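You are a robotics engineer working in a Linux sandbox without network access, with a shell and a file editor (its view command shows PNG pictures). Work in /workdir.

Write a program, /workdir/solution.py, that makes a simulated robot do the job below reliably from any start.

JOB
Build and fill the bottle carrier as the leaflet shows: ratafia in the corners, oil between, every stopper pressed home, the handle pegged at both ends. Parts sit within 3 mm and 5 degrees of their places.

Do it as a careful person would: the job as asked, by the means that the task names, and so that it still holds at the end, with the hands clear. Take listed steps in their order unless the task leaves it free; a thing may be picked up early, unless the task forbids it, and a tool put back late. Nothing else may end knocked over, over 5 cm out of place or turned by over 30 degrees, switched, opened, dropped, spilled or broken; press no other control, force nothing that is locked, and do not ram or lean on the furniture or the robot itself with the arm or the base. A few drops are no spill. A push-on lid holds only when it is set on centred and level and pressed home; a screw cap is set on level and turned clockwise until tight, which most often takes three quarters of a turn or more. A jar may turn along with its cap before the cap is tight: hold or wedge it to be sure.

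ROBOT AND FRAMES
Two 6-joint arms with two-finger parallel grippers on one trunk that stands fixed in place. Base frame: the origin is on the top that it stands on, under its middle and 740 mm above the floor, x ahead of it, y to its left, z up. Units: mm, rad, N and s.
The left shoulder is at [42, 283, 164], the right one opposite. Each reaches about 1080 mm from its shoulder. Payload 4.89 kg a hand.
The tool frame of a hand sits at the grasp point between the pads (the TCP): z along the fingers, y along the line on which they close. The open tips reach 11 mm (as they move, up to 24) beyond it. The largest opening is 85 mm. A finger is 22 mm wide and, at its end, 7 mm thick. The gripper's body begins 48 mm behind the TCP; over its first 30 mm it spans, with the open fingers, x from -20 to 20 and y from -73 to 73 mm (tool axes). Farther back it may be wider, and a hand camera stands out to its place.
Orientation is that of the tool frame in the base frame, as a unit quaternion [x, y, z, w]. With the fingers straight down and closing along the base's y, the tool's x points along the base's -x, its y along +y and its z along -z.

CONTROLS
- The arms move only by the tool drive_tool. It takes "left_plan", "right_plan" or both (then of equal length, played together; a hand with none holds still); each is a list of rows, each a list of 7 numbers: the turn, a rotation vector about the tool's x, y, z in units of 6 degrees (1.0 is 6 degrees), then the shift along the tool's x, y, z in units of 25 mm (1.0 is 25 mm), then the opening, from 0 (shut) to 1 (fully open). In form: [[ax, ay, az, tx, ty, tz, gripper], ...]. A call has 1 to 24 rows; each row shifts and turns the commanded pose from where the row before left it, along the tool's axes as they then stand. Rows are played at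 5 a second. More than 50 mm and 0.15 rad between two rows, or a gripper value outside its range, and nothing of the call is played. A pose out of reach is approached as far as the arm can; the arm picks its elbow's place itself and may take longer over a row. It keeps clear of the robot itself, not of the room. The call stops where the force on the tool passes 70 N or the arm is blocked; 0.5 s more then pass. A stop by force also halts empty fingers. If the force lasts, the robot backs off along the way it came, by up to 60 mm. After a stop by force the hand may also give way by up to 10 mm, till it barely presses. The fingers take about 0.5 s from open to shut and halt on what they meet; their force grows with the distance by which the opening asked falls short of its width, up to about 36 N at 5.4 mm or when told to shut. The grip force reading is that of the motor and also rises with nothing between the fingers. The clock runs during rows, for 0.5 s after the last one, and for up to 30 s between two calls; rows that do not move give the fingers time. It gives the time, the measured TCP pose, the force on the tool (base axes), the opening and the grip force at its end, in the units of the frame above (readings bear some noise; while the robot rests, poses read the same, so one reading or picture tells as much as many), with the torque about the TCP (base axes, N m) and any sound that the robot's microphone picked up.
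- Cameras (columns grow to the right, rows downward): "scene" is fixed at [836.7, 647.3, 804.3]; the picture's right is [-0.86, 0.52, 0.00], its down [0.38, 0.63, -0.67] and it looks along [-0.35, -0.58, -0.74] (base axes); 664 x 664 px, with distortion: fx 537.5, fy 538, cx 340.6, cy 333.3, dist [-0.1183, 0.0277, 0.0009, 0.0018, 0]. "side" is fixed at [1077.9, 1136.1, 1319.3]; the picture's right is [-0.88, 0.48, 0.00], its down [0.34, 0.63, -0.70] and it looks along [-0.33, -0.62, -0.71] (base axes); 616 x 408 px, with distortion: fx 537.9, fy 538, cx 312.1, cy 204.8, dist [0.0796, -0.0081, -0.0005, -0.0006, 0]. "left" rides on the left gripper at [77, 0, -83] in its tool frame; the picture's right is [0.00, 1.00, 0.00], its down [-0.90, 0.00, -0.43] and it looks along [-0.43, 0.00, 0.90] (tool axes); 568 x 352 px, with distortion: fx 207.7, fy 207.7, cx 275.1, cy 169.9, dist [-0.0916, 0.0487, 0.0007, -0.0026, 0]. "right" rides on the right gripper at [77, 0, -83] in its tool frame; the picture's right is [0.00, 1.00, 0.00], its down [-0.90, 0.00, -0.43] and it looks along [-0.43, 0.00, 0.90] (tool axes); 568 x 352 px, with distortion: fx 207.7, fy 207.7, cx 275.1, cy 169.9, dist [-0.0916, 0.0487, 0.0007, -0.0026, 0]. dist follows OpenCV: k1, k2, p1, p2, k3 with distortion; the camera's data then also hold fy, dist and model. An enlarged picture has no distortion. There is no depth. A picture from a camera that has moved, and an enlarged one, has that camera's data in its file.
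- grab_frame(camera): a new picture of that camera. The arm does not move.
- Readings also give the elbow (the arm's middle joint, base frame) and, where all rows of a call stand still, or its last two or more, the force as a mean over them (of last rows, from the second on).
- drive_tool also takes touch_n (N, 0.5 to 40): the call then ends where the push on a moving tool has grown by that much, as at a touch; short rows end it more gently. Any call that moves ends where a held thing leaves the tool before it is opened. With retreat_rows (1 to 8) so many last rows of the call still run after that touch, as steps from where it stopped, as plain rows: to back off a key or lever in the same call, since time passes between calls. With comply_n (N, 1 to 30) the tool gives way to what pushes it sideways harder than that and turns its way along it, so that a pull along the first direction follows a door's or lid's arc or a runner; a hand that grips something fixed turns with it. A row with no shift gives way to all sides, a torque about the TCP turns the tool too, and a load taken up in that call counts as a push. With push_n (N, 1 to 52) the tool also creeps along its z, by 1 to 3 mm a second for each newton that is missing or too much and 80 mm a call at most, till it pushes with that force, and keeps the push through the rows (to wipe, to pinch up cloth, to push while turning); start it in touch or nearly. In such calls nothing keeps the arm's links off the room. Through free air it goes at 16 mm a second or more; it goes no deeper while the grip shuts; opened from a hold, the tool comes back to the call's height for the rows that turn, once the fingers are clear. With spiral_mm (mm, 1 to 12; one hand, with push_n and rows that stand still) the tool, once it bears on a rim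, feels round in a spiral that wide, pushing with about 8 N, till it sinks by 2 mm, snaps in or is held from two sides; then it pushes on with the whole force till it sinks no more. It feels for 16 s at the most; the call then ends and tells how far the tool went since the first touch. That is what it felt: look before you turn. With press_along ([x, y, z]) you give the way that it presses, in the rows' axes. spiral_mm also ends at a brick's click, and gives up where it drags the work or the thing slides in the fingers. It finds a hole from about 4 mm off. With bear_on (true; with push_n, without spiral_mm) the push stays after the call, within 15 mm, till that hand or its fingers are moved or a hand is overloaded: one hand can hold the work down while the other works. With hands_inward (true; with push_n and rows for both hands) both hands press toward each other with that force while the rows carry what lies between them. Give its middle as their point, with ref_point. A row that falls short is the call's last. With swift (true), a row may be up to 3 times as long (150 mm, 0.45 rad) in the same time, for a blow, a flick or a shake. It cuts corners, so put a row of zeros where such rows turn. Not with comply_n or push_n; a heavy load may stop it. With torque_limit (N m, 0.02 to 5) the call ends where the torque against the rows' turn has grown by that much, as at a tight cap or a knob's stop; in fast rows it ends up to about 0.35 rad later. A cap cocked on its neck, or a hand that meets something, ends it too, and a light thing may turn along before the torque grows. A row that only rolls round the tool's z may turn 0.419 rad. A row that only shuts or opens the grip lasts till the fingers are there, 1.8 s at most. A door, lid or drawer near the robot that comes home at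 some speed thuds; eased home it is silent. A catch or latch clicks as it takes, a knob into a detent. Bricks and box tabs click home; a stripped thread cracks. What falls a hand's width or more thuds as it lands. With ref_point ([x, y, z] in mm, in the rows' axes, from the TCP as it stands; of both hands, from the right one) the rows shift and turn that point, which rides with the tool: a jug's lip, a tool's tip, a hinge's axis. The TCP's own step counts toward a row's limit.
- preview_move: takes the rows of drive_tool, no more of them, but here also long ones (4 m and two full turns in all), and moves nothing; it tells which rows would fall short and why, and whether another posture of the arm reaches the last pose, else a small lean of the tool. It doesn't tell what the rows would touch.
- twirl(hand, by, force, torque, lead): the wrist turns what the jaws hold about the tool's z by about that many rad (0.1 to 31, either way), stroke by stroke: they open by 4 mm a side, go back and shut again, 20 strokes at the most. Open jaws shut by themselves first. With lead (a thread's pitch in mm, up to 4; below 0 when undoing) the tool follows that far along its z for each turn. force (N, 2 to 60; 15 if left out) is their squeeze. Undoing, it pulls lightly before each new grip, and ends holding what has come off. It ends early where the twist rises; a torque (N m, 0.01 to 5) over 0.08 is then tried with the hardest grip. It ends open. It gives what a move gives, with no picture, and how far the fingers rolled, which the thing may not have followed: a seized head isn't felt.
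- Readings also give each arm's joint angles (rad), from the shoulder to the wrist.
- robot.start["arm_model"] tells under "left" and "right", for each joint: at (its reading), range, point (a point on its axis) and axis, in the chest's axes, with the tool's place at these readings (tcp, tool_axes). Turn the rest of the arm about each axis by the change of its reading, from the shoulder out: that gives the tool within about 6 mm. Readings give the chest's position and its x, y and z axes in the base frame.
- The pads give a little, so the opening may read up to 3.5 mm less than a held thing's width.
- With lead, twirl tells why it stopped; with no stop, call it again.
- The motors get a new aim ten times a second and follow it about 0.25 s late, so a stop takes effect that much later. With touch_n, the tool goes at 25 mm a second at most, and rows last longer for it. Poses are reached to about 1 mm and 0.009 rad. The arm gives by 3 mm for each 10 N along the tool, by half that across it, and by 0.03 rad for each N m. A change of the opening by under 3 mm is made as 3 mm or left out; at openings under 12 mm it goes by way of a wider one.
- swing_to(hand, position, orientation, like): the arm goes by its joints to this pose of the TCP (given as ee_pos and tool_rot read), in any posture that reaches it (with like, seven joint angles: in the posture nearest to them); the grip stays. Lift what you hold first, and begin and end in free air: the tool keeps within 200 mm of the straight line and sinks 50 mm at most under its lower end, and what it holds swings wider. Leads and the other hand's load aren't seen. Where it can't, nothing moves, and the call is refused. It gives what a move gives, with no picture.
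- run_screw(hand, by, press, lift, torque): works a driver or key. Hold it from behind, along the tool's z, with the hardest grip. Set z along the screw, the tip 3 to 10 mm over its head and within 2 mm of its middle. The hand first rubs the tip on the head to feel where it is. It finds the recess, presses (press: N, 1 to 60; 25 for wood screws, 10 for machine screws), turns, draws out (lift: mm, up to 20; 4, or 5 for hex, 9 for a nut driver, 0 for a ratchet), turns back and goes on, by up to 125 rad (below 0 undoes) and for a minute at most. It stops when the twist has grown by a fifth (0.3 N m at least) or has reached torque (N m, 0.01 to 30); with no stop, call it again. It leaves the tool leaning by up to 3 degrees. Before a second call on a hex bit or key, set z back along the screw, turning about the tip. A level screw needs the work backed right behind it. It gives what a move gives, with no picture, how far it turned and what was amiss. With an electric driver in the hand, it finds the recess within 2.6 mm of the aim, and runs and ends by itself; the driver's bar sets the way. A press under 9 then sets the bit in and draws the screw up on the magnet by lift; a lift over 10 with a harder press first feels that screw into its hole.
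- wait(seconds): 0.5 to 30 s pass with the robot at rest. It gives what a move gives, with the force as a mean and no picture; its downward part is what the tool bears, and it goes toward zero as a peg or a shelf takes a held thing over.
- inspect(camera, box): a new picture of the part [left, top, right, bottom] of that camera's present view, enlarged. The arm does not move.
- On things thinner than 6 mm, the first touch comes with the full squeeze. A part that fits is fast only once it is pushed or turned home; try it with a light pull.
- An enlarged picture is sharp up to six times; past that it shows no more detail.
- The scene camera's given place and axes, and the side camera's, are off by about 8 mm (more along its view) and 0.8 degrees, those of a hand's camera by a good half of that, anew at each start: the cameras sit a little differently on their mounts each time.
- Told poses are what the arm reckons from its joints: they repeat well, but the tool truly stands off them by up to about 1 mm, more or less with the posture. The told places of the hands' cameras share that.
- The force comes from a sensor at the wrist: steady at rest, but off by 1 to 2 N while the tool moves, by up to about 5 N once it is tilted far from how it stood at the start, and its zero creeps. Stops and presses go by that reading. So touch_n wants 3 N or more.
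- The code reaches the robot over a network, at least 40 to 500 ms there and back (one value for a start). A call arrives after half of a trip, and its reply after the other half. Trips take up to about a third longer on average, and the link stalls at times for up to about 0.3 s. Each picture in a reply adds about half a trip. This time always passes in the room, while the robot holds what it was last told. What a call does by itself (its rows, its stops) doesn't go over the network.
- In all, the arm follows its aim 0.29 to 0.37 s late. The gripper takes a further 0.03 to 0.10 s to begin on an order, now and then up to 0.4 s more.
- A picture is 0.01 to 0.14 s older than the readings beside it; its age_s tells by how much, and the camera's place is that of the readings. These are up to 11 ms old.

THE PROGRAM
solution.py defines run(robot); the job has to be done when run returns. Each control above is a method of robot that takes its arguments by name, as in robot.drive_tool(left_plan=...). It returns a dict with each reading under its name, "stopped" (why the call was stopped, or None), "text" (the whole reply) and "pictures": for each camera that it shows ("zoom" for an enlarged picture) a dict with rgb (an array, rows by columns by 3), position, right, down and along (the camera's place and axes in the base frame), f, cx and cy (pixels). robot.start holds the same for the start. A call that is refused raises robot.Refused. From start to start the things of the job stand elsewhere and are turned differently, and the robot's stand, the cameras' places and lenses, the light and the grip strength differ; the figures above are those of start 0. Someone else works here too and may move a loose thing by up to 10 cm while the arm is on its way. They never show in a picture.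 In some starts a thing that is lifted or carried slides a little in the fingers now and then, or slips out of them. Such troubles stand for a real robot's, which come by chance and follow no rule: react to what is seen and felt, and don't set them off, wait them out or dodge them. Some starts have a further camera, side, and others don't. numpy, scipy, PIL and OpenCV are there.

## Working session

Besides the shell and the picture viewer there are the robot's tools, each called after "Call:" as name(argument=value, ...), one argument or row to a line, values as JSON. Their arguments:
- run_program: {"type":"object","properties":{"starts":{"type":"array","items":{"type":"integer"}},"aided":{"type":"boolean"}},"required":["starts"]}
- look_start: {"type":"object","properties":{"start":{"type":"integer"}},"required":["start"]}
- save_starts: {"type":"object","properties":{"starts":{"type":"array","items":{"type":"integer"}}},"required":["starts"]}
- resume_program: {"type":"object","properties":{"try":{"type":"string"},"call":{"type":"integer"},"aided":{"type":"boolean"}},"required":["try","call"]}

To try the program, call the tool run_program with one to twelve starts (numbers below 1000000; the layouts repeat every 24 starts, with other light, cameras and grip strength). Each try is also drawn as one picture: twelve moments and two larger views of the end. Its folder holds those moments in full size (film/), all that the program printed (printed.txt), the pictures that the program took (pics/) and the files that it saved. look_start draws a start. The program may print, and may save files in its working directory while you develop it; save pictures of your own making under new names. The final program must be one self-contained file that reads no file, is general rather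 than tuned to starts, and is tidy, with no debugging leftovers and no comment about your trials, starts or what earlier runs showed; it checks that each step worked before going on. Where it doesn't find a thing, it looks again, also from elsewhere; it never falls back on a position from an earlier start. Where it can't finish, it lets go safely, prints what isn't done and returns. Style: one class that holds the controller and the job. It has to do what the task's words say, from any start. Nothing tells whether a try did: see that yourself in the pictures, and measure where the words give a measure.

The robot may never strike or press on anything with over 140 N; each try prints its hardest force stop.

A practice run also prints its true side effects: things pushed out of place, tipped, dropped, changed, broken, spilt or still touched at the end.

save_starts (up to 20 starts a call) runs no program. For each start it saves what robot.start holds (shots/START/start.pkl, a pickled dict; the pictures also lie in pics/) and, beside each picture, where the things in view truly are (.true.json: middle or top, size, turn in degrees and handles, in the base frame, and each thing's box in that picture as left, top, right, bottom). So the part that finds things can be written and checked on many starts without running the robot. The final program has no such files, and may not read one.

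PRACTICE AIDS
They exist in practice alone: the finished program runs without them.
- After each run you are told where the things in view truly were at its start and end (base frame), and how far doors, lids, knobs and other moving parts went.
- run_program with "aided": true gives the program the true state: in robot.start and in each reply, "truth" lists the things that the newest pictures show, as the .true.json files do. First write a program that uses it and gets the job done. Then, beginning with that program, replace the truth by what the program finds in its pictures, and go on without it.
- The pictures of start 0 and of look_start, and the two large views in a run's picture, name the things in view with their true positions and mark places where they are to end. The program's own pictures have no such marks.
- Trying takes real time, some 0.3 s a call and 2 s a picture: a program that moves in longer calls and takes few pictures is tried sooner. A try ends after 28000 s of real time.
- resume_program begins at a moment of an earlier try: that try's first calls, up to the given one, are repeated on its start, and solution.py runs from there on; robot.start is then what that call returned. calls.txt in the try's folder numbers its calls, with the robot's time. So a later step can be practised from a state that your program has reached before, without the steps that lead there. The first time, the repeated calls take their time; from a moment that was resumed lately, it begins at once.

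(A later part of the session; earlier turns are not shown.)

```bash
cd /workdir; cat dev/p6_*.py
```

```text
    # ------------------------------------------------------------ finding the things

    def scan(self, spots_and_headings, pad_views=None):
        """Wide pictures from high above the table, by each empty hand in turn on its own side."""
        views = []
        for hand, side in zip(HANDS, SIDES):
            if self.load[hand]:
                continue
            self.make_way(hand)
            for x, y, heading in spots_and_headings:
                if self.go(hand, hand_pose([x, side * y, HIGH], side * heading * DEG), OPEN):
                    views.append(self.snap(hand, WIDE_BOX))
                    if pad_views is not None and y > 200:
                        pad_views.append(self.snap(hand, PADS_BOX))
            self.park(hand)
        return views

    def calibrate_cameras(self, views, pad_views):
        """Finds how each camera really sits on its hand."""
        own = lambda some, hand: [view for view in some if view.hand == hand]
        for view in pad_views:
            view.blockers = []
        for hand in HANDS:
            for view in own(pad_views, hand):
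                view.pose = CAMERA
            self.mount[hand] = inv(fit(PADS, np.eye(4), own(pad_views, hand), [13, 13, 13, 0, 0, 0]).pose) @ CAMERA
        for view in views + pad_views:
            view.pose = view.tool @ self.mount[view.hand]
        for carrier, _ in spots("carrier", views, TABLE, table_top(views), POST, 2):
            mounts = {hand: calibrate(self.mount[hand], own(pad_views, hand), own(views, hand), carrier) for hand in HANDS}
            if all(mount is not None for mount in mounts.values()):
                self.mount = mounts
                return True
        return False

    def take_stock(self, views, least):
        """Renews the list of things from wide pictures, given the least merit of a find; returns whether all are there."""
        self.table = table_top(views) if self.table is None else self.table
        bases = [b for arm in self.arms.values() for b in placed(flat(*arm.points[0][:2]), [drum(85, 0, 100)])]
        for kind, merit in (("leaflet", 0.15), ("carrier", 0.2)):
            for pose in find(kind, views, TABLE, self.table, POST + bases, 1, merit):
                if not self.all_of(kind):
                    self.things.append(Bag(kind=kind, pose=pose, where="fixed"))
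                for thing in self.all_of(kind, "fixed"):
                    change = yaw_of(pose) - yaw_of(thing.pose)
                    self.place(thing, pose @ turn(Z * (wrap(change, SIGNS[kind].period) - change)))
            for view in views:
                view.blockers += self.blocks_of("leaflet")
        if not self.all_of("leaflet") or not self.all_of("carrier"):
            return False
        self.carrier = self.all_of("carrier")[0]
        self.walls = walls(self.table[..., 0].max(), abs(yaw_of(self.all_of("leaflet")[0].pose)) < np.pi / 2)
        old = [t for t in self.things if t.where == "table"]
        self.things = [t for t in self.things if t.where != "table"]
        for kind in LOOSE:
            known = self.obstacles(skip=self.all_of(HOLDERS.get(kind))) + bases
            poses = find(kind, views, TABLE, self.table, known, self.missing(kind), least) if self.missing(kind) else []
            self.enlist(kind, poses, [t for t in old if t.kind == kind and not askew(t.pose)], views)
        return not any(map(self.missing, LOOSE))

    def missing(self, kind):
        return sum(seat.kind == kind for seat in self.seats) - len(self.all_of(kind))

    def enlist(self, kind, poses, old, views):
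        """Lists the parts found upright at the poses, and old ones that may be hidden.

        Where one of the kind has fallen, only those are believed that still stand in their old places.
        """
        if kind in self.upset:
            self.things += [t for t in old if any(apart(t.pose, pose) < 4 for pose in poses)]
            return
        for pose in poses:
            self.things.append(Bag(kind=kind, pose=pose, where="table", oil=kind == "bottle" and holds_oil(views, pose)))
            if kind in HOLDERS and all(apart(pose, holder.pose) > 10 for holder in self.all_of(HOLDERS[kind])):
                self.things.append(Bag(kind=HOLDERS[kind], pose=flat(*pose[:2, 3], yaw_of(pose)), where="fixed"))
        unseen = [t for t in old if all(apart(t.pose, pose) > 15 for pose in poses)]
        self.things += unseen[:self.missing(kind)]

    def look_round(self, points, border):
        """Close pictures of the points, with a border, from all the sides that a free hand gets to."""
        middle, views = points.mean(axis=0), []
        for hand in sorted(HANDS, key=lambda h: np.linalg.norm(self.arms[h].points[0] - middle)):
            if len(views) < 3 and not self.load[hand]:
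                self.make_way(hand)
                gauge = self.present_gauge(hand)
                for heading in np.arange(-150, 180, 60) * DEG:
                    poses = (self.facing(hand, middle, 340, heading, lean * DEG) for lean in (24, 12, 0))
                    if any(self.room(gauge, [pose]) > 15 and self.go(hand, pose, OPEN) for pose in poses):
                        views.append(self.look(hand, points, border))
                self.park(hand)
        return views

    def hunt(self, kind, views):
        """Looks closely at whatever has the colour of a missing part, which may lie anyhow."""
        known = lambda: self.obstacles(skip=self.all_of(HOLDERS.get(kind)))
        for cloud in clouds(kind, views, self.table, known())[:self.missing(kind) + 3]:
            if self.missing(kind) and np.median(distance_to(known(), cloud)) > 3:
                close = self.look_round(cloud, 25 + np.ptp(SHAPES[kind].skin, axis=0).max() / 2)
                result = trace(kind, close, self.table, known(), cloud) if len(close) > 1 else None
                if result and result.share > 0.68 and result.merit > 0.3:
                    self.things.append(Bag(kind=kind, pose=result.pose, where="table", oil=False))
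                    self.upset |= HOLDERS.keys() & {kind}
        if self.missing(kind):
            self.upset.discard(kind)

    def survey(self):
        """Looks the whole table over, and again from other places if something is missing."""
        first = self.carrier is None
        pad_views = [] if first else None
        views = self.scan([(430, 265, h) for h in (120, 0, -120)] + [(440, 130, h) for h in (-179, -60, 60)], pad_views)
        calibrated = not first or self.calibrate_cameras(views, pad_views)
        if calibrated and not self.upset and self.take_stock(views, 0.2):
            return
        x = 330 if self.carrier is None else np.clip(self.carrier.pose[0, 3] + 70, 270, 540)
        views += self.scan([(x, 110, h) for h in (90, -30, -150)] + [(x, 260, h) for h in (-170, -50, 70)])
        if calibrated or self.calibrate_cameras(views, pad_views):
            self.take_stock(views, 0.11)
        if self.carrier is None:
            raise Trouble("the carrier or the leaflet was not found")
        for kind in LOOSE:
            if kind != "bottle" and self.missing(kind):
                self.hunt(kind, views)

    def place(self, thing, pose):
        """Notes a thing's new pose; what sits in the carrier goes with it."""
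        for inside in self.things if thing is self.carrier else ():
            if inside.where == "carrier":
                inside.pose = pose @ inv(thing.pose) @ inside.pose
        thing.pose = pose

    def in_the_way(self, thing):
        """The blocks that may hide a thing."""
        held = [b for hand in HANDS if self.load[hand] and self.load[hand] is not thing
                for b in placed(self.tool(hand) @ self.load[hand].grip, SHAPES[self.load[hand].kind].blocks)]
        return self.obstacles(skip=[thing]) + held

    def measure(self, hand, thing):
        """Fits a thing to a close picture; it must be about where it was expected, and lie the same way up."""
        part, span, lying = SHAPES[thing.kind], HANDLING[thing.kind].loose, UPRIGHT
        view = self.look(hand, apply(thing.pose, part.skin), 12)
        if askew(thing.pose):
            span, lying = np.array([6, 6, 0, 0, 0, 5 * DEG]), shift(*-apply(thing.pose, part.skin.mean(axis=0))) @ thing.pose
            part = Bag(blocks=placed(lying, part.blocks), edges=moved(lying, part.edges), tone=part.tone)
        for play in (0, 1.5):
            result = fit(part, thing.pose @ inv(lying), [view], span + np.eye(6)[2] * play, blockers=self.in_the_way(thing))
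            if result.share > (0.35 if thing.kind == "bottle" else 0.55) and result.count >= 20:
                pose = result.pose @ lying
                return self.place(thing, shift(z=(thing.pose - pose)[2, 3]) @ pose)
        self.lose(thing)
        raise Trouble(f"the {thing.kind} is not where it should be")

    def measure_grip(self, hand, views):
        """Fits the held part to pictures; that it has slid in the fingers is believed only on good evidence."""
        thing, tool = self.load[hand], self.tool(hand)
        part, span = SHAPES[thing.kind], HANDLING[thing.kind].held
        across = thing.grip[1, :3]
        square = turn(Z * np.arctan2(-across[0], across[1]) * (span[5] == 0))
        pinch = apply(inv(thing.grip @ square), [0, 0, tip_reach(self.width(hand)) - 10])
        best = None
        for wider in (0.3, 1, 2.5):
            if wider <= 1 or best.share < 0.55:
                result = fit(part, tool @ thing.grip @ square, views, span * [wider, 1, wider, 1, wider, 1], pinch,
                             self.obstacles(), 2500 * max(wider, 1) ** 2)
                best = result if best is None or result.share > best.share + 0.08 else best
        if best.share < 0.45 or best.count < 20:
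            raise Trouble(f"the {thing.kind} was not seen in the fingers")
        thing.grip = inv(tool) @ best.pose @ inv(square)

    # ------------------------------------------------------------ taking

    def planning_gauge(self, hand, width, skip, carried=None, wanted=()):
        """A gauge for work that is done with the other hand parked."""
        return self.gauge(hand, width, self.obstacles(skip), carried, self.rival(hand, self.home(self.other(hand))), wanted)

    def ease_of(self, gauge, pose, way):
        """How good a pose is, with the straight way from it: ample room first, then a natural posture."""
        if pose[2, 2] > -np.cos(62 * DEG) or gauge.lowest(pose) < 0:
            return -np.inf
        poses = [shift(*way * t) @ pose for t in (0, 0.25, 0.6, 1)]
        room = self.room(gauge, poses, 1.0)
        if room <= 1.0 or any(unlike(at, bar) < 45 for at in poses for bar in self.barred[gauge.hand]):
            return -np.inf
        base, wrist = abs(self.posture(gauge.hand, pose)[[0, -1]])
        return 10 * min(room, 14) ** 0.5 - 1.5 * wrist - 8 * base - 40 * max(wrist - 2.75, 0) - 14 * tilt_of(pose)

    def holds(self, things, hands, grasps=None, pose=None):
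        """The ways to take one of the things, where it is or at the pose; the easiest first."""
        found = []
        for thing, hand in ((thing, hand) for thing in things for hand in hands):
            place, ways = thing.pose if pose is None else pose, grasps or HANDLING[thing.kind].grasps
            gauges = {opening: self.planning_gauge(hand, opening, [thing], wanted=placed(place, SHAPES[thing.kind].blocks))
                      for opening in {grasp.opening for grasp in ways}}
            for grasp in ways:
                gauge, at = gauges[grasp.opening], place @ grasp.pose
                way = way_out(place, at) * LIFT
                found.append(Bag(ease=self.ease_of(gauge, at, way) - grasp.flaw, hand=hand, thing=thing, grasp=grasp,
                                 grip=inv(grasp.pose), gauge=gauge, lifted=shift(*way) @ at))
        return sorted((hold for hold in found if hold.ease > -np.inf), key=lambda hold: -hold.ease)

    def can_fetch(self, hold):
        return self.route(hold.gauge, self.home(hold.hand), hold.lifted) is not None

    def can_bring(self, hold, *stops):
        """Whether the hand has a way along the stops with the thing in it."""
        gauge = self.planning_gauge(hold.hand, hold.grasp.thick, [hold.thing], apply(hold.grip, SHAPES[hold.thing.kind].skin))
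        return all(self.route(gauge, a, b) for a, b in zip((hold.lifted,) + stops, stops) if not np.allclose(a, b))

    def best_target(self, hold, seat):
        """The ease of the best way round in which a held part is brought into its seat, and that place."""
        way, pose = HANDLING[seat.kind], self.carrier.pose @ seat.pose
        skip = [hold.thing, self.bottle_under(seat) if seat.kind == "cork" else None]
        gauge = self.planning_gauge(hold.hand, hold.grasp.thick + 8, skip)
        options = [(self.ease_of(gauge, pose @ spin @ inv(hold.grip), pose[:3, :3] @ way.entry), spin) for spin in way.turns]
        for ease, spin in sorted(options, key=lambda option: -option[0])[:3]:
            stops = [pose @ shift(*off) @ spin @ inv(hold.grip) for off in (way.lookout, way.entry)]
            if ease > -np.inf and self.can_bring(hold, *stops):
                return ease, seat.pose @ spin
        return -np.inf, None

    def bottle_under(self, seat):
        return next(s.part for s in self.seats if s.kind == "bottle" and apart(s.pose, seat.pose) < 1)

    def suiting(self, seat):
        return [thing for thing in self.all_of(seat.kind, "table") if thing.oil == seat.oil]

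    def choose(self, seat, things, pose=None):
        """The hold on one of the things that serves a seat best, or None."""
        def serves(hold):
            hold.ease += self.best_target(hold, seat)[0]
            return hold.ease > -np.inf and self.can_fetch(hold)

        holds = filter(serves, self.holds(things, HANDS, pose=pose))
        return max(islice(holds, 3), key=lambda hold: hold.ease, default=None)

    def pick(self, hold):
        """Looks at a thing once more, takes it and lifts it clear."""
        hand, thing, grasp = hold.hand, hold.thing, hold.grasp
        self.make_way(hand)
        if self.jaws[hand] != grasp.opening:
            self.set_jaws(hand, grasp.opening)
        higher = [shift(z=(HANDLING[thing.kind].hover - LIFT) * share) @ hold.lifted for share in (1, 0.5)]
        if not any(self.room(hold.gauge, [hold.lifted, pose]) > 4 and self.go(hand, pose) for pose in higher):
            self.travel(hand, hold.lifted)
        self.measure(hand, thing)
        self.grab(hand, thing, grasp)
        self.move(hand, shift(*way_out(thing.pose, self.aim[hand]) * LIFT) @ self.aim[hand], pace=12)

    def grab(self, hand, thing, grasp):
        """Lowers the open fingers round a thing and shuts them."""
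        goal = thing.pose @ grasp.pose
        way = way_out(thing.pose, goal) * 32
        self.move(hand, shift(*way) @ goal)
        self.settle(hand, shift(*way) @ goal, 0.8)
        if self.feel(hand, -way, 6, 5):
            raise Trouble(f"the fingers met something on the way to the {thing.kind}")
< truncated lines 256-382 >
...t)):
            return
        for thing in self.suiting(seat):
            for bottle in sorted(self.all_of("bottle", "table"), key=lambda b: apart(b.pose, thing.pose)):
                places, far = self.free_places(bottle, [0], 40), lambda pose: apart(pose, thing.pose) > 170
                if 0 < apart(bottle.pose, thing.pose) < 150 and self.relocate(bottle, None, places, far):
                    return
        raise Trouble(f"no {seat.kind} was found within reach")

    # ------------------------------------------------------------ putting

    def watch(self, hand, points, normal, later):
        """Takes the free hand to where its camera sees the points best, facing along the normal.

        It stays clear of the working hand's later poses. Returns whether there was such a place.
        """
        free = self.other(hand)
        rival = [np.concatenate(column) for column in zip(*(self.rival(free, pose) for pose in [self.aim[hand]] + later))]
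        gauge = self.gauge(free, OPEN, self.obstacles(), rival=rival)
        blocks = self.obstacles(skip=[self.carrier]) + placed(self.tool(hand), hand_blocks(self.width(hand)) + CAMERA_BODY)
        options = []
        for heading in np.arange(-180, 180, 15) * DEG:
            for lean, distance in ((30, 340), (15, 340), (0, 340), (30, 450), (12, 450), (-5, 450)):
                pose = self.facing(free, points.mean(axis=0), distance, heading, lean * DEG)
                if self.room(gauge, [pose]) > 15:
                    seen = 1 - hidden((pose @ self.mount[free])[:3, 3], points, blocks).mean()
                    square = min(abs(np.cos(heading) * normal[0] + np.sin(heading) * normal[1]), 0.8)
                    effort = abs(self.posture(free, pose) - self.angles(free)).sum()
                    options.append((3 * seen + 2 * square + lean * DEG - distance / 500 - 0.06 * effort, pose))
        return any(self.go(free, pose, OPEN) for _, pose in sorted(options, key=lambda option: -option[0])[:6])

    def sight(self, hand, watched):
        """Measures the carrier and the part that hangs over it, with the free hand's camera too if it watches."""
        shape, held = SHAPES["carrier"], apply(self.tool(hand), self.carried(hand))
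        self.measure(hand, self.carrier)
        views = [self.look(hand, held, 12)]
        if watched:
            view = self.look(self.other(hand), np.vstack([apply(self.carrier.pose, shape.skin), held[held[:, 2] < 150]]), 8)
            span = [3, 3, 2, 0.2 * DEG, 0.2 * DEG, 0.5 * DEG]
            seen = fit(shape, self.carrier.pose, [view], span, (0, 0, RIM), self.in_the_way(self.carrier))
            if seen.share > 0.4 and seen.count > 60:
                view.pose = self.carrier.pose @ inv(seen.pose) @ view.pose
                views.append(view)
        self.measure_grip(hand, views)

    def over(self, hand, target, way):
        """The tool's pose that holds the part that way (base axes) off its place in the carrier."""
        return shift(*way) @ self.carrier.pose @ target @ inv(self.load[hand].grip)

    def short_of(self, hand, target, back=Z):
        """How far the held part still is from its place."""
        return back @ (self.tool(hand) @ self.load[hand].grip - self.carrier.pose @ target)[:3, 3]

    def slide_in(self, hand, target, back, depth, slack, offsets, tip=(0, 0, 0), spirals=0):
        """Moves the held part against the direction back until it bears on its seat; returns whether it does.

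        Where it catches, it feels round in up to so many spirals; then it draws back and tries the next offset.
        """
        across = unit(np.cross(back, (self.carrier.pose @ target)[:3, 1]))
        short = lambda: self.short_of(hand, target, back)
        for first, second in offsets:
            goal = self.over(hand, target, back * (depth + 3) + across * first + np.cross(back, across) * second)
            self.move(hand, goal, pace=8)
            self.settle(hand, goal, 0.4, apply(self.load[hand].grip, tip), back)
            touched = self.feel(hand, -back * 8, 4, 1.5) and short() > depth - 3
            touched = touched or self.feel(hand, -back * (short() + 6), 6, min(4, depth / 8))
            for _ in range(spirals):
                if short() >= slack:
                    self.spiral(hand, -back)
            if touched and -3.5 < short() < slack:
                return True
            self.move(hand, shift(*back * (depth + 7 - short())) @ self.aim[hand], pace=10)
            if not touched:
                break
        return False

    def approach(self, hand, seat, target):
        """Brings the held part to where it starts into its seat, after a look at the carrier from above the bottles."""
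        way = HANDLING[seat.kind]
        off = lambda vector: self.over(hand, target, (self.carrier.pose @ seat.pose)[:3, :3] @ vector)
        self.travel(hand, off(way.lookout))
        if not np.allclose(way.lookout, way.entry):
            self.measure(hand, self.carrier)
            self.travel(hand, off(way.entry), touch_n=7)

    def put_board(self, hand, seat, target):
        """Slides a divider or the handle down into its grooves."""
        depth = RIM - seat.pose[2, 3]
        self.approach(hand, seat, target)
        ends = SHAPES[seat.kind].skin[SHAPES[seat.kind].skin[:, 2] < 40]
        place = self.carrier.pose @ target
        watched = self.watch(hand, apply(shift(z=depth + 10) @ place, ends), place[:3, 1], [self.over(hand, target, 0 * Z)])
        self.sight(hand, watched)
        for offsets in OFFSETS:
            self.move(hand, self.over(hand, target, Z * (depth + 7)))
            self.sight(hand, watched)
            if self.slide_in(hand, target, Z, depth, 5, offsets[:2], spirals=2):
                return self.let_go(hand, "carrier", self.load[hand].grasp.thick + 12, Z * 70)
        raise Trouble(f"the {seat.kind} does not go in")

    def put_bottle(self, hand, seat, target):
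        """Lowers a bottle into its cell. Glass can mislead the camera, so the grip as it was taken gets a try too."""
        bottle, taken = self.load[hand], self.load[hand].grip
        self.approach(hand, seat, target)
        self.sight(hand, False)
        for grip in (bottle.grip, taken):
            bottle.grip = grip
            self.move(hand, self.over(hand, target, Z * (BOTTLE_HEIGHT + 8)))
            self.glide(hand, line(self.aim[hand], self.over(hand, target, Z * (RIM + 6)), 5), touch_n=6)
            if self.slide_in(hand, target, Z, RIM - FLOOR, 12, 2 * OFFSETS[1, 1:]):
                self.let_go(hand, "carrier", 38, Z * 70)
                return self.centre_bottle(hand, bottle, target)
        self.put_back()
        raise Trouble("the bottle does not go in")

    def find_mouth(self, bottle, view):
        mouth = fit(MOUTH, flat(*bottle.pose[:2, 3], 0, FLOOR), [view], [5, 5, 0, 0, 0, 0], blockers=self.in_the_way(bottle))
        if mouth.share < 0.5 or mouth.count < 30:
            raise Trouble("the bottle's mouth was not seen")
        bottle.pose = mouth.pose

    def centre_bottle(self, hand, bottle, target):
        """Looks where a bottle has come to stand, and shifts it if that is not the middle of its cell."""
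        for _ in range(2):
            self.measure(hand, self.carrier)
            self.find_mouth(bottle, self.look(hand, apply(bottle.pose, MOUTH.edges[:, :3]), 14))
            place = self.carrier.pose @ target
            if apart(bottle.pose, place) < 1.5:
                return
            bottle.pose = shift(*(bottle.pose - place)[:3, 3]) @ place
            self.grab(hand, bottle, bottle.grasp)
            self.settle(hand, self.over(hand, target, Z * 3), 0.4)
            self.feel(hand, -Z * 9, 4, 1.5)
            self.let_go(hand, "carrier", 38, Z * 70)

    def uncover(self, hand, points):
        """Shifts a hand along its heading until the part in it hides few of the points from its camera."""
        thing, ahead = self.load[hand], turn(Z * heading_of(self.aim[hand]))[:3, 0]
        poses = [shift(*ahead * step) @ self.aim[hand] for step in (0, -10, -20, 10, -30, 20, 30)]
        covered = [hidden((pose @ self.mount[hand])[:3, 3], points, placed(pose @ thing.grip, SHAPES[thing.kind].blocks)).mean()
                   for pose in poses]
        if covered[0] > 0.25:
            self.go(hand, poses[np.argmin(np.maximum(covered, 0.1))])

    def put_cork(self, hand, seat, target):
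        """Sets a cork into its bottle's mouth."""
        bottle = self.bottle_under(seat)
        on_bottle = lambda: inv(self.carrier.pose) @ flat(*bottle.pose[:2, 3], yaw_of(self.carrier.pose @ target), seat.pose[2, 3])
        for offsets in OFFSETS:
            self.approach(hand, seat, on_bottle())
            self.uncover(hand, apply(bottle.pose, MOUTH.edges[:, :3]))
            view = self.look(hand, np.vstack([apply(self.tool(hand), self.carried(hand)), bottle.pose[:3, 3] + Z * 95]), 14)
            self.measure_grip(hand, [view])
            self.find_mouth(bottle, view)
            if self.slide_in(hand, on_bottle(), Z, SHANK, 5, 1.5 * offsets):
                return self.let_go(hand, "carrier", 36, Z * 24)
        raise Trouble("the cork does not go in")

    def press_cork(self, seat):
        """Presses a cork home with shut fingers and feels how high it stands then."""
        cork, top = seat.part, seat.pose[2, 3] + CORK_HEIGHT
        hand, above = self.reach_over([*cork.pose[:2, 3], top + tip_reach(0) + 14])
        proud = lambda: self.tool(hand)[2, 3] - tip_reach(0) - top
        for force in (34, 40):
            if not self.feel(hand, -Z * 20, 4, 1.5) or not -2.5 < proud() < 9:
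                raise Trouble("the cork is not where it was left")
            self.feel(hand, -Z * 22, force, 2)
            seat.pressed = abs(proud()) < (2.5 if self.read.get("heard") or force == 40 else 0.4)
            self.move(hand, shift(z=30 if seat.pressed else 0) @ above, pace=12)
            if seat.pressed:
                cork.pose = flat(*cork.pose[:2, 3], 0, seat.pose[2, 3])
                return
        raise Trouble("a cork does not go home")

    def reach_over(self, point):
        """Brings the nearest hand that can get there to a point, fingers shut and down; returns the hand and its pose."""
        for hand in sorted(HANDS, key=lambda h: np.linalg.norm(self.tool(h)[:3, 3] - point)):
            self.make_way(hand)
            if self.jaws[hand]:
                self.set_jaws(hand, 0)
            for spin in (0, 60, -60, 120, -120, 180):
                pose = hand_pose(point, heading_of(self.aim[hand]) + spin * DEG)
                lowered = self.arm_room(hand, self.posture(hand, shift(z=-30) @ pose), pack(self.obstacles()), self.rival(hand))
                if lowered > 0 and self.go(hand, pose):
                    return hand, pose
        raise Trouble("no hand can get over the cork")

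    def put_peg(self, hand, seat, target):
        """Pushes a peg through its socket and the handle's leg until its head meets the socket."""
        outward = lambda: -(self.carrier.pose @ target)[:3, 0]
        for offsets in OFFSETS:
            self.approach(hand, seat, target)
            place = self.carrier.pose @ target
            view = self.look(hand, np.vstack([apply(self.tool(hand), self.carried(hand)), apply(place, X * 9)]), 10)
            self.measure_grip(hand, [view])
            hole = fit(HOLE, place, [view], [0, 3, 2.5, 0, 0, 0], blockers=self.in_the_way(self.carrier)[-2:])
            aimed = inv(self.carrier.pose) @ hole.pose if hole.share > 0.4 else target
            if self.slide_in(hand, aimed, outward(), PIN_TIP - 9, 1.5, 1.5 * offsets, X * PIN_TIP):
                return self.let_go(hand, "carrier", 30, outward() * 25 + Z * 10)
        raise Trouble("the peg does not go in")

    # ------------------------------------------------------------ the job

    def take_for(self, seat):
        """Gets a part for a seat into a hand; returns the hand and the way round in which the part is to go in."""
        for _ in range(6):
            for hand, thing in self.load.items():
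                if thing and thing.kind == seat.kind:
                    hold = Bag(hand=hand, thing=thing, grasp=thing.grasp, grip=thing.grip, lifted=self.aim[hand])
                    target = self.best_target(hold, seat)[1]
                    if target is not None:
                        return hand, target
            self.put_back()
            if seat.kind == "bottle":
                self.free_pegs()
            hold = self.choose(seat, self.suiting(seat))
            self.pick(hold) if hold else self.bring_to_hand(seat)
        raise Trouble(f"there is no way to bring the {seat.kind} to its place")

    def fill(self, seat):
        """Puts a part into a seat."""
        hand, target = self.take_for(seat)
        thing = self.load[hand]
        put = {"bottle": self.put_bottle, "cork": self.put_cork, "peg": self.put_peg}.get(seat.kind, self.put_board)
        try:
            put(hand, seat, target)
        finally:
            seat.part = thing if thing.where == "carrier" else None

    def lift_hands(self):
        """Takes both hands straight up, clear of the things on the table."""
        for hand in HANDS:
            self.attempt(lambda: self.rise(hand, 200 - self.present_gauge(hand).lowest(self.aim[hand])))

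    def build(self):
        """Does what is still to do, in the leaflet's order."""
        if not self.all_of("bottle", "carrier"):
            self.make_room()
        for seat in self.seats:
            if seat.part is None:
                self.fill(seat)
            if seat.kind == "cork" and not seat.pressed:
                self.press_cork(seat)

    def undone(self):
        return [f"{seat.kind} not {'pressed home' if seat.part else 'in place'}" for seat in self.seats
                if seat.part is None or (seat.kind == "cork" and not seat.pressed)]

    @staticmethod
    def attempt(*steps):
        """Runs steps until one meets trouble; returns whether none did."""
        try:
            for step in steps:
                step()
            return True
        except Trouble as trouble:
            print("Trouble:", trouble)
            return False

    def work(self):
        """Builds, and after any trouble looks at everything anew, for as long as that gets it further."""
        setbacks = []
        while not self.attempt(self.lift_hands, self.survey, self.build):
            setbacks.append(len(self.undone()))
            if setbacks.count(setbacks[-1]) == TRIES:
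                break
            if setbacks.count(setbacks[-1]) > 1:
                self.attempt(self.lift_hands, self.put_back)
        self.attempt(self.lift_hands, self.put_back)
        self.attempt(self.lift_hands, *(lambda hand=hand: self.park(hand) for hand in HANDS))
        print("Not done: " + "; ".join(self.undone()) if self.undone() else "The carrier is built and filled.")


def run(robot):
    CarrierJob(robot).work()
```

```bash
cd /workdir; sed -n 250,385p dev/p6_job.py
```

```text
        goal = thing.pose @ grasp.pose
        way = way_out(thing.pose, goal) * 32
        self.move(hand, shift(*way) @ goal)
        self.settle(hand, shift(*way) @ goal, 0.8)
        if self.feel(hand, -way, 6, 5):
            raise Trouble(f"the fingers met something on the way to the {thing.kind}")
        self.settle(hand, goal, 0.8)
        grip = inv(self.tool(hand)) @ thing.pose
        self.set_jaws(hand, 0)
        if not -4.2 < self.width(hand) - grasp.thick < 2.5:
            self.set_jaws(hand, grasp.opening)
            raise Trouble(f"the fingers did not close on the {thing.kind}")
        thing.grasp, thing.grip = grasp, shift(y=-(grip @ grasp.pose)[1, 3]) @ grip
        thing.where, self.load[hand] = "hand", thing

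    def let_go(self, hand, where, width, back):
        """Opens the fingers and draws them back."""
        thing, self.load[hand] = self.load[hand], None
        thing.where = where
        self.place(thing, self.tool(hand) @ thing.grip)
        self.set_jaws(hand, width)
        self.move(hand, shift(*back) @ self.aim[hand], pace=15)

    # ------------------------------------------------------------ making room

    def free_places(self, thing, yaws, margin, rests=(UPRIGHT,)):
        """Poses on the bare table, the nearest to the thing's own first."""
        blocks, points = self.obstacles([thing]), SHAPES[thing.kind].skin
        points = points[::len(points) // 400 + 1]
        arm = np.linalg.norm(points[:, :2], axis=1).max()
        steps = [(x, y, yaw, rest) for x in range(-260, 261, 20) for y in range(-260, 261, 20) for yaw in yaws for rest in rests]
        for x, y, yaw, rest in sorted(steps, key=lambda step: np.hypot(*step[:2]) + arm * abs(step[2])):
            pose = flat(thing.pose[0, 3] + x, thing.pose[1, 3] + y, yaw_of(thing.pose) + yaw, -apply(rest, points)[:, 2].min()) @ rest
            if within(self.table, pose[:2, 3]) > arm + 10 and np.linalg.norm(pose[:2, 3]) > 170:
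                near = [b for b in blocks if apart(b[0], pose) < arm + margin + np.linalg.norm(b[1])]
                if distance_to(near + POST, apply(pose, points)).min() > margin:
                    yield pose

    def set_down(self, hand, pose):
        """Puts what the hand holds on the table, or back into its holder."""
        thing = self.load[hand]
        goal = shift(z=LIFT) @ pose @ inv(thing.grip)
        self.travel(hand, goal)
        self.settle(hand, goal)
        if not self.feel(hand, -Z * (LIFT + 15), 4, 3):
            raise Trouble(f"the {thing.kind} did not come down on anything")
        if thing.kind in HOLDERS and not askew(pose) and pose[2, 3] > 3 and (goal - self.tool(hand))[2, 3] < LIFT - 5:
            self.spiral(hand, -Z)
        self.let_go(hand, "fixed" if thing is self.carrier else "table", thing.grasp.opening, Z * LIFT)
        self.place(thing, shift(*(thing.pose - pose)[:2, 3]) @ pose)
        self.rise(hand, HANDLING[thing.kind].hover - LIFT)
        self.measure(hand, thing)

    def put_back(self):
        """Empties the hands: each part goes back to where it was taken from."""
        for hand in HANDS:
            if self.load[hand]:
                self.set_down(hand, self.load[hand].pose)

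    def relocate(self, thing, grasps, places, suits):
        """Moves a thing to the first place that suits and that a hand can take it to; returns whether there was one."""
        self.put_back()
        holds = list(islice(filter(self.can_fetch, self.holds([thing], HANDS, grasps)), 8))
        for pose in places if holds else ():
            able = (hold for hold in holds if self.ease_of(hold.gauge, pose @ hold.grasp.pose, Z * LIFT) > -np.inf)
            first = next(able, None)
            for hold in [first, *able] if first and suits(pose) else ():
                if self.can_bring(hold, shift(z=LIFT) @ pose @ hold.grasp.pose):
                    self.pick(hold)
                    self.set_down(hold.hand, pose)
                    return True
        return False

    def imagine(self, test, carrier, filled):
        """What a test gives with the carrier at that pose, so many seats filled, and of the loose parts only the pegs left."""
        present = self.things
        self.things = [t for t in present if t is not self.carrier and (t.where == "fixed" or t.kind == "peg")]
        self.things.append(Bag(kind="carrier", pose=carrier, where="fixed"))
        self.things += [Bag(kind=s.kind, pose=carrier @ s.pose, where="carrier") for s in self.seats[:filled]]
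        result, self.things = test(), present
        return result

    def can_take(self, peg):
        return any(hold.ease > 8 and self.can_fetch(hold) for hold in self.holds([peg], HANDS, SHIFTING["peg"].grasps))

    def make_room(self):
        """Moves the empty carrier if the hands could not get at its two ends once it is full, or at a peg beside it."""
        way = HANDLING["peg"]
        grip = inv(way.grasps[0].pose)
        tall, low = POST + self.walls + self.blocks_of("leaflet"), self.blocks_of("rack", "tray", "stand") + POST
        gauges = [(self.gauge(hand, 30, tall, rival=self.rival(hand, self.home(self.other(hand)))),
                   self.gauge(hand, 30, low, apply(grip, SHAPES["peg"].skin))) for hand in HANDS]

        def open_end(place, margin):
            poses = [place @ shift(*off) @ inv(grip) for off in (0 * X, way.entry, (way.entry + way.lookout) / 2, way.lookout)]
            return any(self.room(wide, poses, margin) > margin and self.room(near, poses[:2]) > 3
                       and abs(self.posture(wide.hand, poses[0])[-1]) < 2.9 for wide, near in gauges)

        def will_do(carrier, margin):
            return (all(open_end(carrier @ seat.pose, margin) for seat in self.seats[-2:])
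                    and self.imagine(lambda: all(map(self.can_take, pegs)), carrier, 0))

        for pegs in (self.all_of("peg"), []):
            if will_do(self.carrier.pose, 5):
                return
            for margin in (14, 7):
                places = self.free_places(self.carrier, np.arange(-90, 91, 10) * DEG, margin - 1)
                if self.relocate(self.carrier, None, places, lambda pose: will_do(pose, margin)):
                    return
        raise Trouble("there is no room to work at the carrier's ends")

    def lay_ready(self, thing, seat):
        """Moves a part to where a hand can take it for its seat; returns whether that could be done."""
        def handy(pose):
            return any(hold.ease > 12 for hold in self.holds([thing], HANDS, pose=pose)) and self.choose(seat, [thing], pose)

        def handy_at_the_end(pose):
            return self.imagine(lambda: handy(pose), self.carrier.pose, -2)

        way = SHIFTING[thing.kind]
        places = islice(self.free_places(thing, np.arange(-180, 180, 30) * DEG, 25, way.rests), 2500 * len(way.rests))
        self.upset |= HOLDERS.keys() & {thing.kind}
        return self.relocate(thing, way.grasps, places, handy_at_the_end if thing.kind == "peg" else handy)

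    def free_pegs(self):
        """Moves the pegs that no hand could get at once the carrier is full."""
        for peg, seat in zip(self.all_of("peg", "table"), self.seats[-2:]):
            if not self.imagine(lambda: self.can_take(peg), self.carrier.pose, -2):
                self.lay_ready(peg, seat)

    def bring_to_hand(self, seat):
        """Moves a part that no hand can take as it lies, or a bottle that stands in its way."""
        if any(self.lay_ready(thing, seat) for thing in self.suiting(seat)):
            return
        for thing in self.suiting(seat):
            for bottle in sorted(self.all_of("bottle", "table"), key=lambda b: apart(b.pose, thing.pose)):
```

```bash
cd /workdir; cat dev/p5_core.py
```

```text
# ---------------------------------------------------------------- the controller and the job

OPEN = 85.0
HIGH = 430.0
AMPLE = 22.0
LIFT = 35.0
WIDE_BOX, PADS_BOX = (85, 0, 465, 235), (145, 150, 405, 311)
TRIES = 4
# Where a part's tip tries to enter, in rounds with a new look before each.
OFFSETS = np.array([[(0, 0), (0, 0), (0.5, 0), (-0.5, 0), (0, 0.5)], [(0, 0), (0, -0.5), (0.9, 0.4), (-0.9, -0.4), (-0.4, 0.9)],
                    [(0.4, -0.9), (1.4, 0), (-1.4, 0), (0, 1.3), (0, -1.3)]])
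LOOSE = ("handle", "long divider", "short divider", "cork", "bottle", "peg")
HOLDERS = {"long divider": "rack", "short divider": "rack", "cork": "tray", "handle": "stand"}


class Trouble(Exception):
    """A step did not work out."""


class CarrierJob:
    def __init__(self, robot):
        self.robot = robot
        self.read = robot.start
        chest = shift(*robot.start["chest position"])
        chest[:3, :3] = np.array(robot.start["chest axes"], float).T
        self.arms = {hand: self.arm_from(robot.start["arm_model"][hand], chest) for hand in HANDS}
        self.aim = {hand: self.tool(hand) for hand in HANDS}
        self.jaws = {hand: OPEN for hand in HANDS}
        self.load = {hand: None for hand in HANDS}
        self.mount = {hand: CAMERA.copy() for hand in HANDS}
        self.lens = {hand: robot.start["pictures"][hand] for hand in HANDS}
        self.told_mount = {hand: [inv(self.tool(hand)) @ camera_pose(self.lens[hand])] for hand in HANDS}
        self.barred = {hand: [] for hand in HANDS}
        self.skins = {}
        self.things = []
        self.upset = set()
        self.walls = walls(np.inf, True) + walls(np.inf, False)[1:]
        self.table = None
        self.carrier = None
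        self.seats = seats()

    # ------------------------------------------------------------ readings

    @staticmethod
    def arm_from(model, chest):
        tool = shift(*model["tcp"])
        tool[:3, :3] = Rotation.from_matrix(np.array(model["tool_axes"], float).T).as_matrix()
        spheres = arm_spheres(model)
        return Bag(at=np.array(model["at"], float), range=np.array(model["range"], float), tool=chest @ tool,
                   points=apply(chest, model["point"]), axes=unit(np.array(model["axis"], float) @ chest[:3, :3].T),
                   links=spheres[:, 0].astype(int), middles=apply(chest, spheres[:, 1:4]), radii=spheres[:, 4])

    def tool(self, hand):
        pose = shift(*self.read[hand + "_ee_pos"])
        pose[:3, :3] = Rotation.from_quat(self.read[hand + "_tool_rot"]).as_matrix()
        return pose

    def angles(self, hand):
        return np.array(self.read[hand + "_joint angles"], float)

    def force(self, hand):
        return np.array(self.read[hand + "_force"], float)

    def width(self, hand):
        return max(self.read[hand + "_width"], 0.0)

    @staticmethod
    def other(hand):
        return HANDS[hand == HANDS[0]]

    def all_of(self, kind, where=None):
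        return [t for t in self.things if t.kind == kind and where in (None, t.where)]

    def lose(self, thing):
        """Strikes a loose part off the list; one that stood in a holder may now lie anyhow."""
        self.things = [t for t in self.things if t is not thing or t.where != "table"]
        self.upset |= HOLDERS.keys() & {thing.kind}

    # ------------------------------------------------------------ keeping clear

    def blocks_of(self, *kinds):
        return [b for t in self.things if t.kind in kinds for b in placed(t.pose, SHAPES[t.kind].blocks)]

    def obstacles(self, skip=()):
        things = [t for t in self.things if t.where != "hand" and not any(t is s for s in skip)]
        return POST + self.walls + [b for t in things for b in placed(t.pose, SHAPES[t.kind].blocks)]

    def spheres(self, hand, angles):
        """The middles and radii of the spheres round an arm, the hand's last."""
        arm = self.arms[hand]
        poses = link_poses(arm, angles)
        links = poses[arm.links]
        middles = (links[:, :3, :3] @ arm.middles[..., None])[..., 0] + links[:, :3, 3]
        middles = np.vstack([middles, apply(poses[-1] @ arm.tool, HAND_SPHERES[:, :3])])
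        return middles, np.r_[arm.radii, HAND_SPHERES[:, 3]]

    def hand_skin(self, width):
        if round(width) not in self.skins:
            self.skins[round(width)] = skin(hand_blocks(round(width)) + CAMERA_BODY, 11)
        return self.skins[round(width)]

    def arm_room(self, hand, angles, packed, rival):
        """How near an arm's links come to the packed blocks, to its own hand and to the other arm."""
        if angles is None:
            return -np.inf
        middles, radii = self.spheres(hand, angles)
        links, last = slice(0, -len(HAND_SPHERES)), slice(-len(HAND_SPHERES) - 6, None)
        upper = np.flatnonzero(self.arms[hand].links <= 1)
        room = (distances(packed, middles[links]) - radii[links]).min()
        room = min(room, gap((middles[upper], radii[upper]), (middles[last], radii[last])))
        return room if rival is None else min(room, gap((middles, radii), rival) - 12)

    def gauge(self, hand, width, blocks, carried=None, rival=None, wanted=()):
        """A function that tells how much room, up to AMPLE, the arm, the hand and its load have at a pose.

        The wanted blocks are in the way of the arm's links alone.
        """
        packed, all_packed, own = pack(blocks), pack([*blocks, *wanted]), self.hand_skin(width)
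        points = own if carried is None else np.vstack([own, carried])
        cells, cell_of = np.unique(np.round(points / 30) * 30, axis=0, return_inverse=True)

        def room(pose, angles):
            least = min(AMPLE, self.arm_room(hand, angles, all_packed, rival), apply(pose, points)[:, 2].min() + 6)
            close = distances(packed, apply(pose, cells)) < least + 26
            if close.any():
                near = [column[close.any(axis=1)] for column in packed]
                least = min(least, distances(near, apply(pose, points[close.any(axis=0)[cell_of.ravel()]])).min())
            return least

        return Bag(hand=hand, room=room, lowest=lambda pose: apply(pose, points)[:, 2].min(), laden=carried is not None)

    def present_gauge(self, hand):
        return self.gauge(hand, self.jaws[hand], self.obstacles(), self.carried(hand), self.rival(hand))

    def posture(self, hand, pose):
        """The joint angles for a pose, whichever way the wrist has to turn to get there."""
        arm = self.arms[hand]
        seed = arm.at.copy()
        seed[-1] += wrap(heading_of(pose) - heading_of(arm.tool)) * np.sign(arm.axes[-1, 2])
        return follow(arm, seed, pose, unwind=True)

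    def postures(self, hand, angles, poses):
        """The joint angles at poses that follow closely on one another; None from where they are out of reach."""
        for pose in poses:
            angles = None if angles is None else follow(self.arms[hand], angles, pose)
            yield angles

    def room(self, gauge, poses, enough=0.0):
        """The least room along the poses; the search ends once it is not enough."""
        least = AMPLE
        for pose, angles in zip(poses, self.postures(gauge.hand, self.posture(gauge.hand, poses[0]), poses)):
            least = min(least, gauge.room(pose, angles))
            if least <= enough:
                break
        return least

    def carried(self, hand):
        thing = self.load[hand]
        return None if thing is None else apply(thing.grip, SHAPES[thing.kind].skin)

    def rival(self, hand, pose=None):
        """The spheres round the other arm as it stands, or as it would with its tool at a pose."""
        other = self.other(hand)
        return self.spheres(other, self.angles(other) if pose is None else self.posture(other, pose))

    def home(self, hand):
        base = self.arms[hand].points[0]
        return hand_pose([base[0] + 350, base[1] * 0.61, HIGH + 80])

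    def corners(self, gauge, start, goal):
        """Poses that a way may pass: above its ends, farther out, toward the other arm, and at home."""
        base, home = self.arms[gauge.hand].points[0], self.home(gauge.hand)
        poses = [start, goal] + [home] * (not gauge.laden)
        for end in (start, goal):
            out = unit((end[:3, 3] - base) * [1, 1, 0])
            rises = [45] + [z - gauge.lowest(end) for z in (155, 210, 290) if z > gauge.lowest(end) + 10]
            asides = (0 * X, out * 110, out * 220, out * -90, Y * -120 * np.sign(base[1]))
            poses += [shift(*aside + Z * rise) @ end for rise in rises for aside in asides]
            poses.append(shift(*(home - end)[:3, 3]) @ end)
        return [Bag(pose=pose, low=gauge.lowest(pose), heading=heading_of(pose), rows=None) for pose in poses]

    def stretch(self, gauge, a, b, ends):
        """The rows from one corner to the next and by how much they lack good room; None if they are not clear."""
        if not hasattr(b, "angles"):
            b.angles = self.posture(gauge.hand, b.pose)
            b.room = gauge.room(b.pose, b.angles)
        allowed = lambda pose, slope: min(end.room - 2 + np.linalg.norm((pose - end.pose)[:3, 3]) * slope for end in ends)
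        if b.room < min(4, allowed(b.pose, 0.025)):
            return None
        spin = (b.angles[-1] - a.angles[-1]) * np.sign(self.arms[gauge.hand].axes[-1, 2])
        laps = round((spin - wrap(b.heading - a.heading)) / (2 * np.pi))
        pace = 20 if min(a.low, b.low) < 190 and apart(a.pose, b.pose) > 20 else 30 if gauge.laden else 48
        rows, lack = line(a.pose, b.pose, pace, 0.11 if gauge.laden else 0.14, laps, ease=True), 0.0
        for pose, angles in zip(rows, self.postures(gauge.hand, a.angles, rows)):
            room = gauge.room(pose, angles)
            barred = any(unlike(pose, bar) < min(40, unlike(a.pose, bar)) for bar in self.barred[gauge.hand])
            if barred or room < min(4, allowed(pose, 0.025)):
                return None
            lack = max(lack, min(15, allowed(pose, 0.08)) - room)
        return rows, lack

    def route(self, gauge, start, goal):
        """The rows' poses on a clear way, or None. Short ways that pass above the bottles are preferred."""
        corners = self.corners(gauge, start, goal)
        first, last = ends = corners[:2]
        for end in ends:
            end.angles = self.posture(gauge.hand, end.pose)
            end.room = gauge.room(end.pose, end.angles)
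        if last.room < 0 or first.angles is None:
            return None
        length = lambda a, b: np.linalg.norm((a.pose - b.pose)[:3, 3]) + 40 * (a is not b)
        risk = lambda a, b: apart(a.pose, b.pose) * np.interp(min(a.low, b.low), (140, 154, 209), (3, 0.5, 0))
        queue = [(0.0, 0, 0, 0.0, [])]
        while queue:
            guess, here, before, cost, rows = heapq.heappop(queue)
            corner = corners[here]
            if corner.rows is None and rows is None:
                found = self.stretch(gauge, corners[before], corner, ends)
                if found:
                    toll = 25 * found[1]
                    heapq.heappush(queue, (guess + toll, here, before, cost + toll, corners[before].rows + found[0]))
            elif corner.rows is None:
                corner.rows = rows
                if corner is last:
                    return rows
                for k, then in enumerate(corners):
                    total = cost + length(corner, then) + risk(corner, then)
                    heapq.heappush(queue, (total + 1.2 * length(then, last), k, here, total, None))
        return None

    # ------------------------------------------------------------ moving

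    def drive(self, hand, poses, width=None, **options):
        """Plays the poses as rows; returns why the robot stopped, or None."""
        if len(self.clear_part(hand, poses)) < len(poses):
            raise Trouble(f"the {hand} arm has no room for its move")
        self.jaws[hand] = self.jaws[hand] if width is None else width
        for first in range(0, len(poses), 24):
            chain = [self.aim[hand]] + poses[first:first + 24]
            steps = [step_of(inv(a) @ b) for a, b in zip(chain, chain[1:])]
            rows = [np.r_[s[3:] / (6 * DEG), s[:3] / 25, self.jaws[hand] / OPEN].tolist() for s in steps]
            self.read = self.call("drive_tool", **{hand + "_plan": rows}, **options)
            stopped = self.read["stopped"]
            self.aim[hand] = self.tool(hand) if stopped else chain[-1]
            if stopped and "row's line" in stopped:
                way = unit(chain[-1][:3, 3] - chain[0][:3, 3])
                self.aim[hand] = shift(*way * (way @ (self.tool(hand) - chain[0])[:3, 3])) @ chain[0]
            self.check_loads()
            short = "out of reach" in self.read["text"] and np.linalg.norm((self.tool(hand) - self.aim[hand])[:3, 3]) > 2.5
            if short or (stopped and "blocked" in stopped):
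                self.aim[hand] = self.tool(hand)
                self.barred[hand].append(self.aim[hand])
                raise Trouble(f"the {hand} arm could not go on")
            if stopped:
                return stopped
        return None

    def call(self, control, **arguments):
        try:
            return getattr(self.robot, control)(**arguments)
        except self.robot.Refused as refusal:
            raise Trouble(f"{control} was refused: {refusal}") from None

    def check_loads(self):
        """Notices a part that has left the fingers."""
        for hand, thing in self.load.items():
            if thing and self.width(hand) < thing.grasp.thick / 2:
                thing.where, self.load[hand] = "fixed" if thing is self.carrier else "table", None
                self.lose(thing)
                raise Trouble(f"the {thing.kind} slipped out of the fingers")

    def move(self, hand, goal, width=None, pace=25.0):
        """A straight move that ends at rest in free air."""
        self.glide(hand, line(self.aim[hand], goal, pace, 0.11, ease=True), width)

    def glide(self, hand, poses, width=None, **options):
        stopped = self.drive(hand, poses + poses[-1:], width, **options)
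        error, astray = step_of(inv(self.aim[hand]) @ self.tool(hand)), unlike(self.aim[hand], self.tool(hand))
        self.aim[hand] = self.aim[hand] @ nudge(error * (1.0 if astray > 2.5 else 0.3))
        if stopped or astray > 15:
            raise Trouble(f"the {hand} hand did not get where it was sent: {stopped}")

    def clear_part(self, hand, poses):
        """The first of the poses, for as long as the arm's links stay clear."""
        packed, rival, angles = pack(self.obstacles()), self.rival(hand), self.angles(hand)
        limit = min(self.arm_room(hand, angles, packed, rival), 0) - 2
        clear = [self.arm_room(hand, at, packed, rival) > limit for at in self.postures(hand, angles, poses)]
        return poses[:(clear + [False]).index(False)]

    def rise(self, hand, height):
        """Lifts a hand straight up by that much, or as far as its arm has room."""
        poses = self.clear_part(hand, line(self.aim[hand], shift(z=height) @ self.aim[hand], 15, ease=True))
        if height > 0 and poses:
            self.glide(hand, poses)

    def go(self, hand, goal, width=None, **options):
        """Takes the hand to the goal round everything known, if there is a way; returns whether there was."""
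        poses = self.route(self.present_gauge(hand), self.aim[hand], goal)
        if poses:
            self.glide(hand, poses, width, **options)
        return bool(poses)

    def travel(self, hand, goal, **options):
        if not self.go(hand, goal, **options):
            self.make_way(hand)
            if not self.go(hand, goal, **options):
                raise Trouble(f"no clear way for the {hand} hand")

    def park(self, hand):
        """Takes a hand up and aside, keeping what it holds upright; returns whether it is there."""
        goal = self.home(hand)
        if self.load[hand]:
            goal = shift(*(goal - self.aim[hand])[:3, 3]) @ self.aim[hand]
        return np.linalg.norm((goal - self.aim[hand])[:3, 3]) < 10 or self.go(hand, goal)

    def make_way(self, hand):
        """Parks the other hand; this one goes first if it has to."""
        if not self.park(self.other(hand)):
            self.park(hand)
            self.park(self.other(hand))

    def set_jaws(self, hand, width):
        self.drive(hand, [self.aim[hand]] * 3, width)

    def settle(self, hand, goal, tolerance=0.6, tip=(0, 0, 0), back=Z):
        """Corrects the aim until a point of the tool really stands as it would at the goal.

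        The joints stick on small steps, so each correction comes in anew from a little way back.
        """
        for _ in range(4):
            miss = apply(goal, tip) - apply(self.tool(hand), tip)
            twist = step_of(inv(self.tool(hand)) @ goal)[3:]
            twist *= abs(twist) > np.array([0.45, 0.45, 0.22]) * DEG
            if np.linalg.norm(miss - 0.7 * back * (back @ miss)) < tolerance and not twist.any():
                return
            gain = 1.0 if np.linalg.norm(miss) > 1.5 else 0.7
            aim = shift(*miss * gain) @ self.aim[hand] @ shift(*tip) @ turn(twist * 0.8) @ shift(*-np.array(tip))
            if self.drive(hand, line(self.aim[hand], shift(*back * 5) @ aim, 10, 0.05) + [shift(*back * 2) @ aim, aim, aim]):
                raise Trouble(f"the {hand} hand was stopped while it was aiming")

    def feel(self, hand, way, force, pace=4.0):
        """Moves by the way (base axes) until the push has grown by the force; returns whether it did."""
        poses = self.clear_part(hand, line(self.aim[hand], shift(*way) @ self.aim[hand], pace))
        return self.drive(hand, poses, touch_n=force) is not None

    def spiral(self, hand, way):
        """Pushes lightly along the way and feels round until the held part sinks in."""
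        along = self.aim[hand][:3, :3].T @ way
        self.drive(hand, [self.aim[hand]] * 3, push_n=8, spiral_mm=3, press_along=along.tolist())
        self.aim[hand] = self.tool(hand)

    # ------------------------------------------------------------ looking

    def camera(self, hand):
        return self.tool(hand) @ self.mount[hand]

    def snap(self, hand, box):
        """An enlarged picture of a part of the hand camera's view."""
        picture = self.call("inspect", camera=hand, box=[int(round(v)) for v in box])["pictures"]["zoom"]
        told = camera_pose(picture)
        self.told_mount[hand].append(inv(self.tool(hand)) @ told)
        usual = CAMERA @ nudge(np.median([step_of(inv(CAMERA) @ m) for m in self.told_mount[hand]], axis=0))
        tool = told @ inv(usual)
        blockers = placed(tool, hand_blocks(self.width(hand) - 2.4 * bool(self.load[hand])))
        blockers += placed(self.tool(self.other(hand)), hand_blocks(self.width(self.other(hand))) + CAMERA_BODY)
        for side in HANDS:
            upper = np.flatnonzero(self.arms[side].links <= 1)[::2]
            middles, radii = self.spheres(side, self.angles(side))
            blockers += [(shift(*middles[k]), np.full(3, 0.85 * radii[k]), False) for k in upper]
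        view = make_view(picture, tool @ self.mount[hand], blockers)
        view.hand, view.tool = hand, tool
        return view

    def look(self, hand, points, border=8.0):
        """A picture that just holds the points, with a border (mm) round them."""
        lens = self.lens[hand]
        local = apply(inv(self.camera(hand)), points)
        local[:, 2] = np.maximum(local[:, 2], 20)
        rays = np.vstack([local + [x, y, 0] for x in (-border, border) for y in (-border, border)])
        rays = np.clip(rays[:, :2] / rays[:, 2:], -1.6, 1.6)
        k1, k2 = lens.get("dist", np.zeros(2))[:2]
        square = (rays ** 2).sum(axis=1, keepdims=True)
        pixels = rays * (1 + k1 * square + k2 * square ** 2) * lens["f"] + [lens["cx"], lens["cy"]]
        size = np.array(lens["rgb"].shape[1::-1], float)
        low, high = np.clip(pixels.min(axis=0), 0, size), np.clip(pixels.max(axis=0), 0, size)
        half = size / 2 * np.clip(((high - low) / size).max(), 1 / 5, 1)
        middle = np.clip((low + high) / 2, half, size - half)
        return self.snap(hand, np.r_[middle - half, middle + half])

    def facing(self, hand, point, distance, heading, lean, above=0.15):
        """The tool's pose from which the camera sees the point at that distance, just above its middle."""
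        pose = hand_pose([0, 0, 0], heading, lean)
        camera = pose @ self.mount[hand]
        return shift(*(point - camera[:3, :3] @ unit(Z - Y * above) * distance - camera[:3, 3])) @ pose
```

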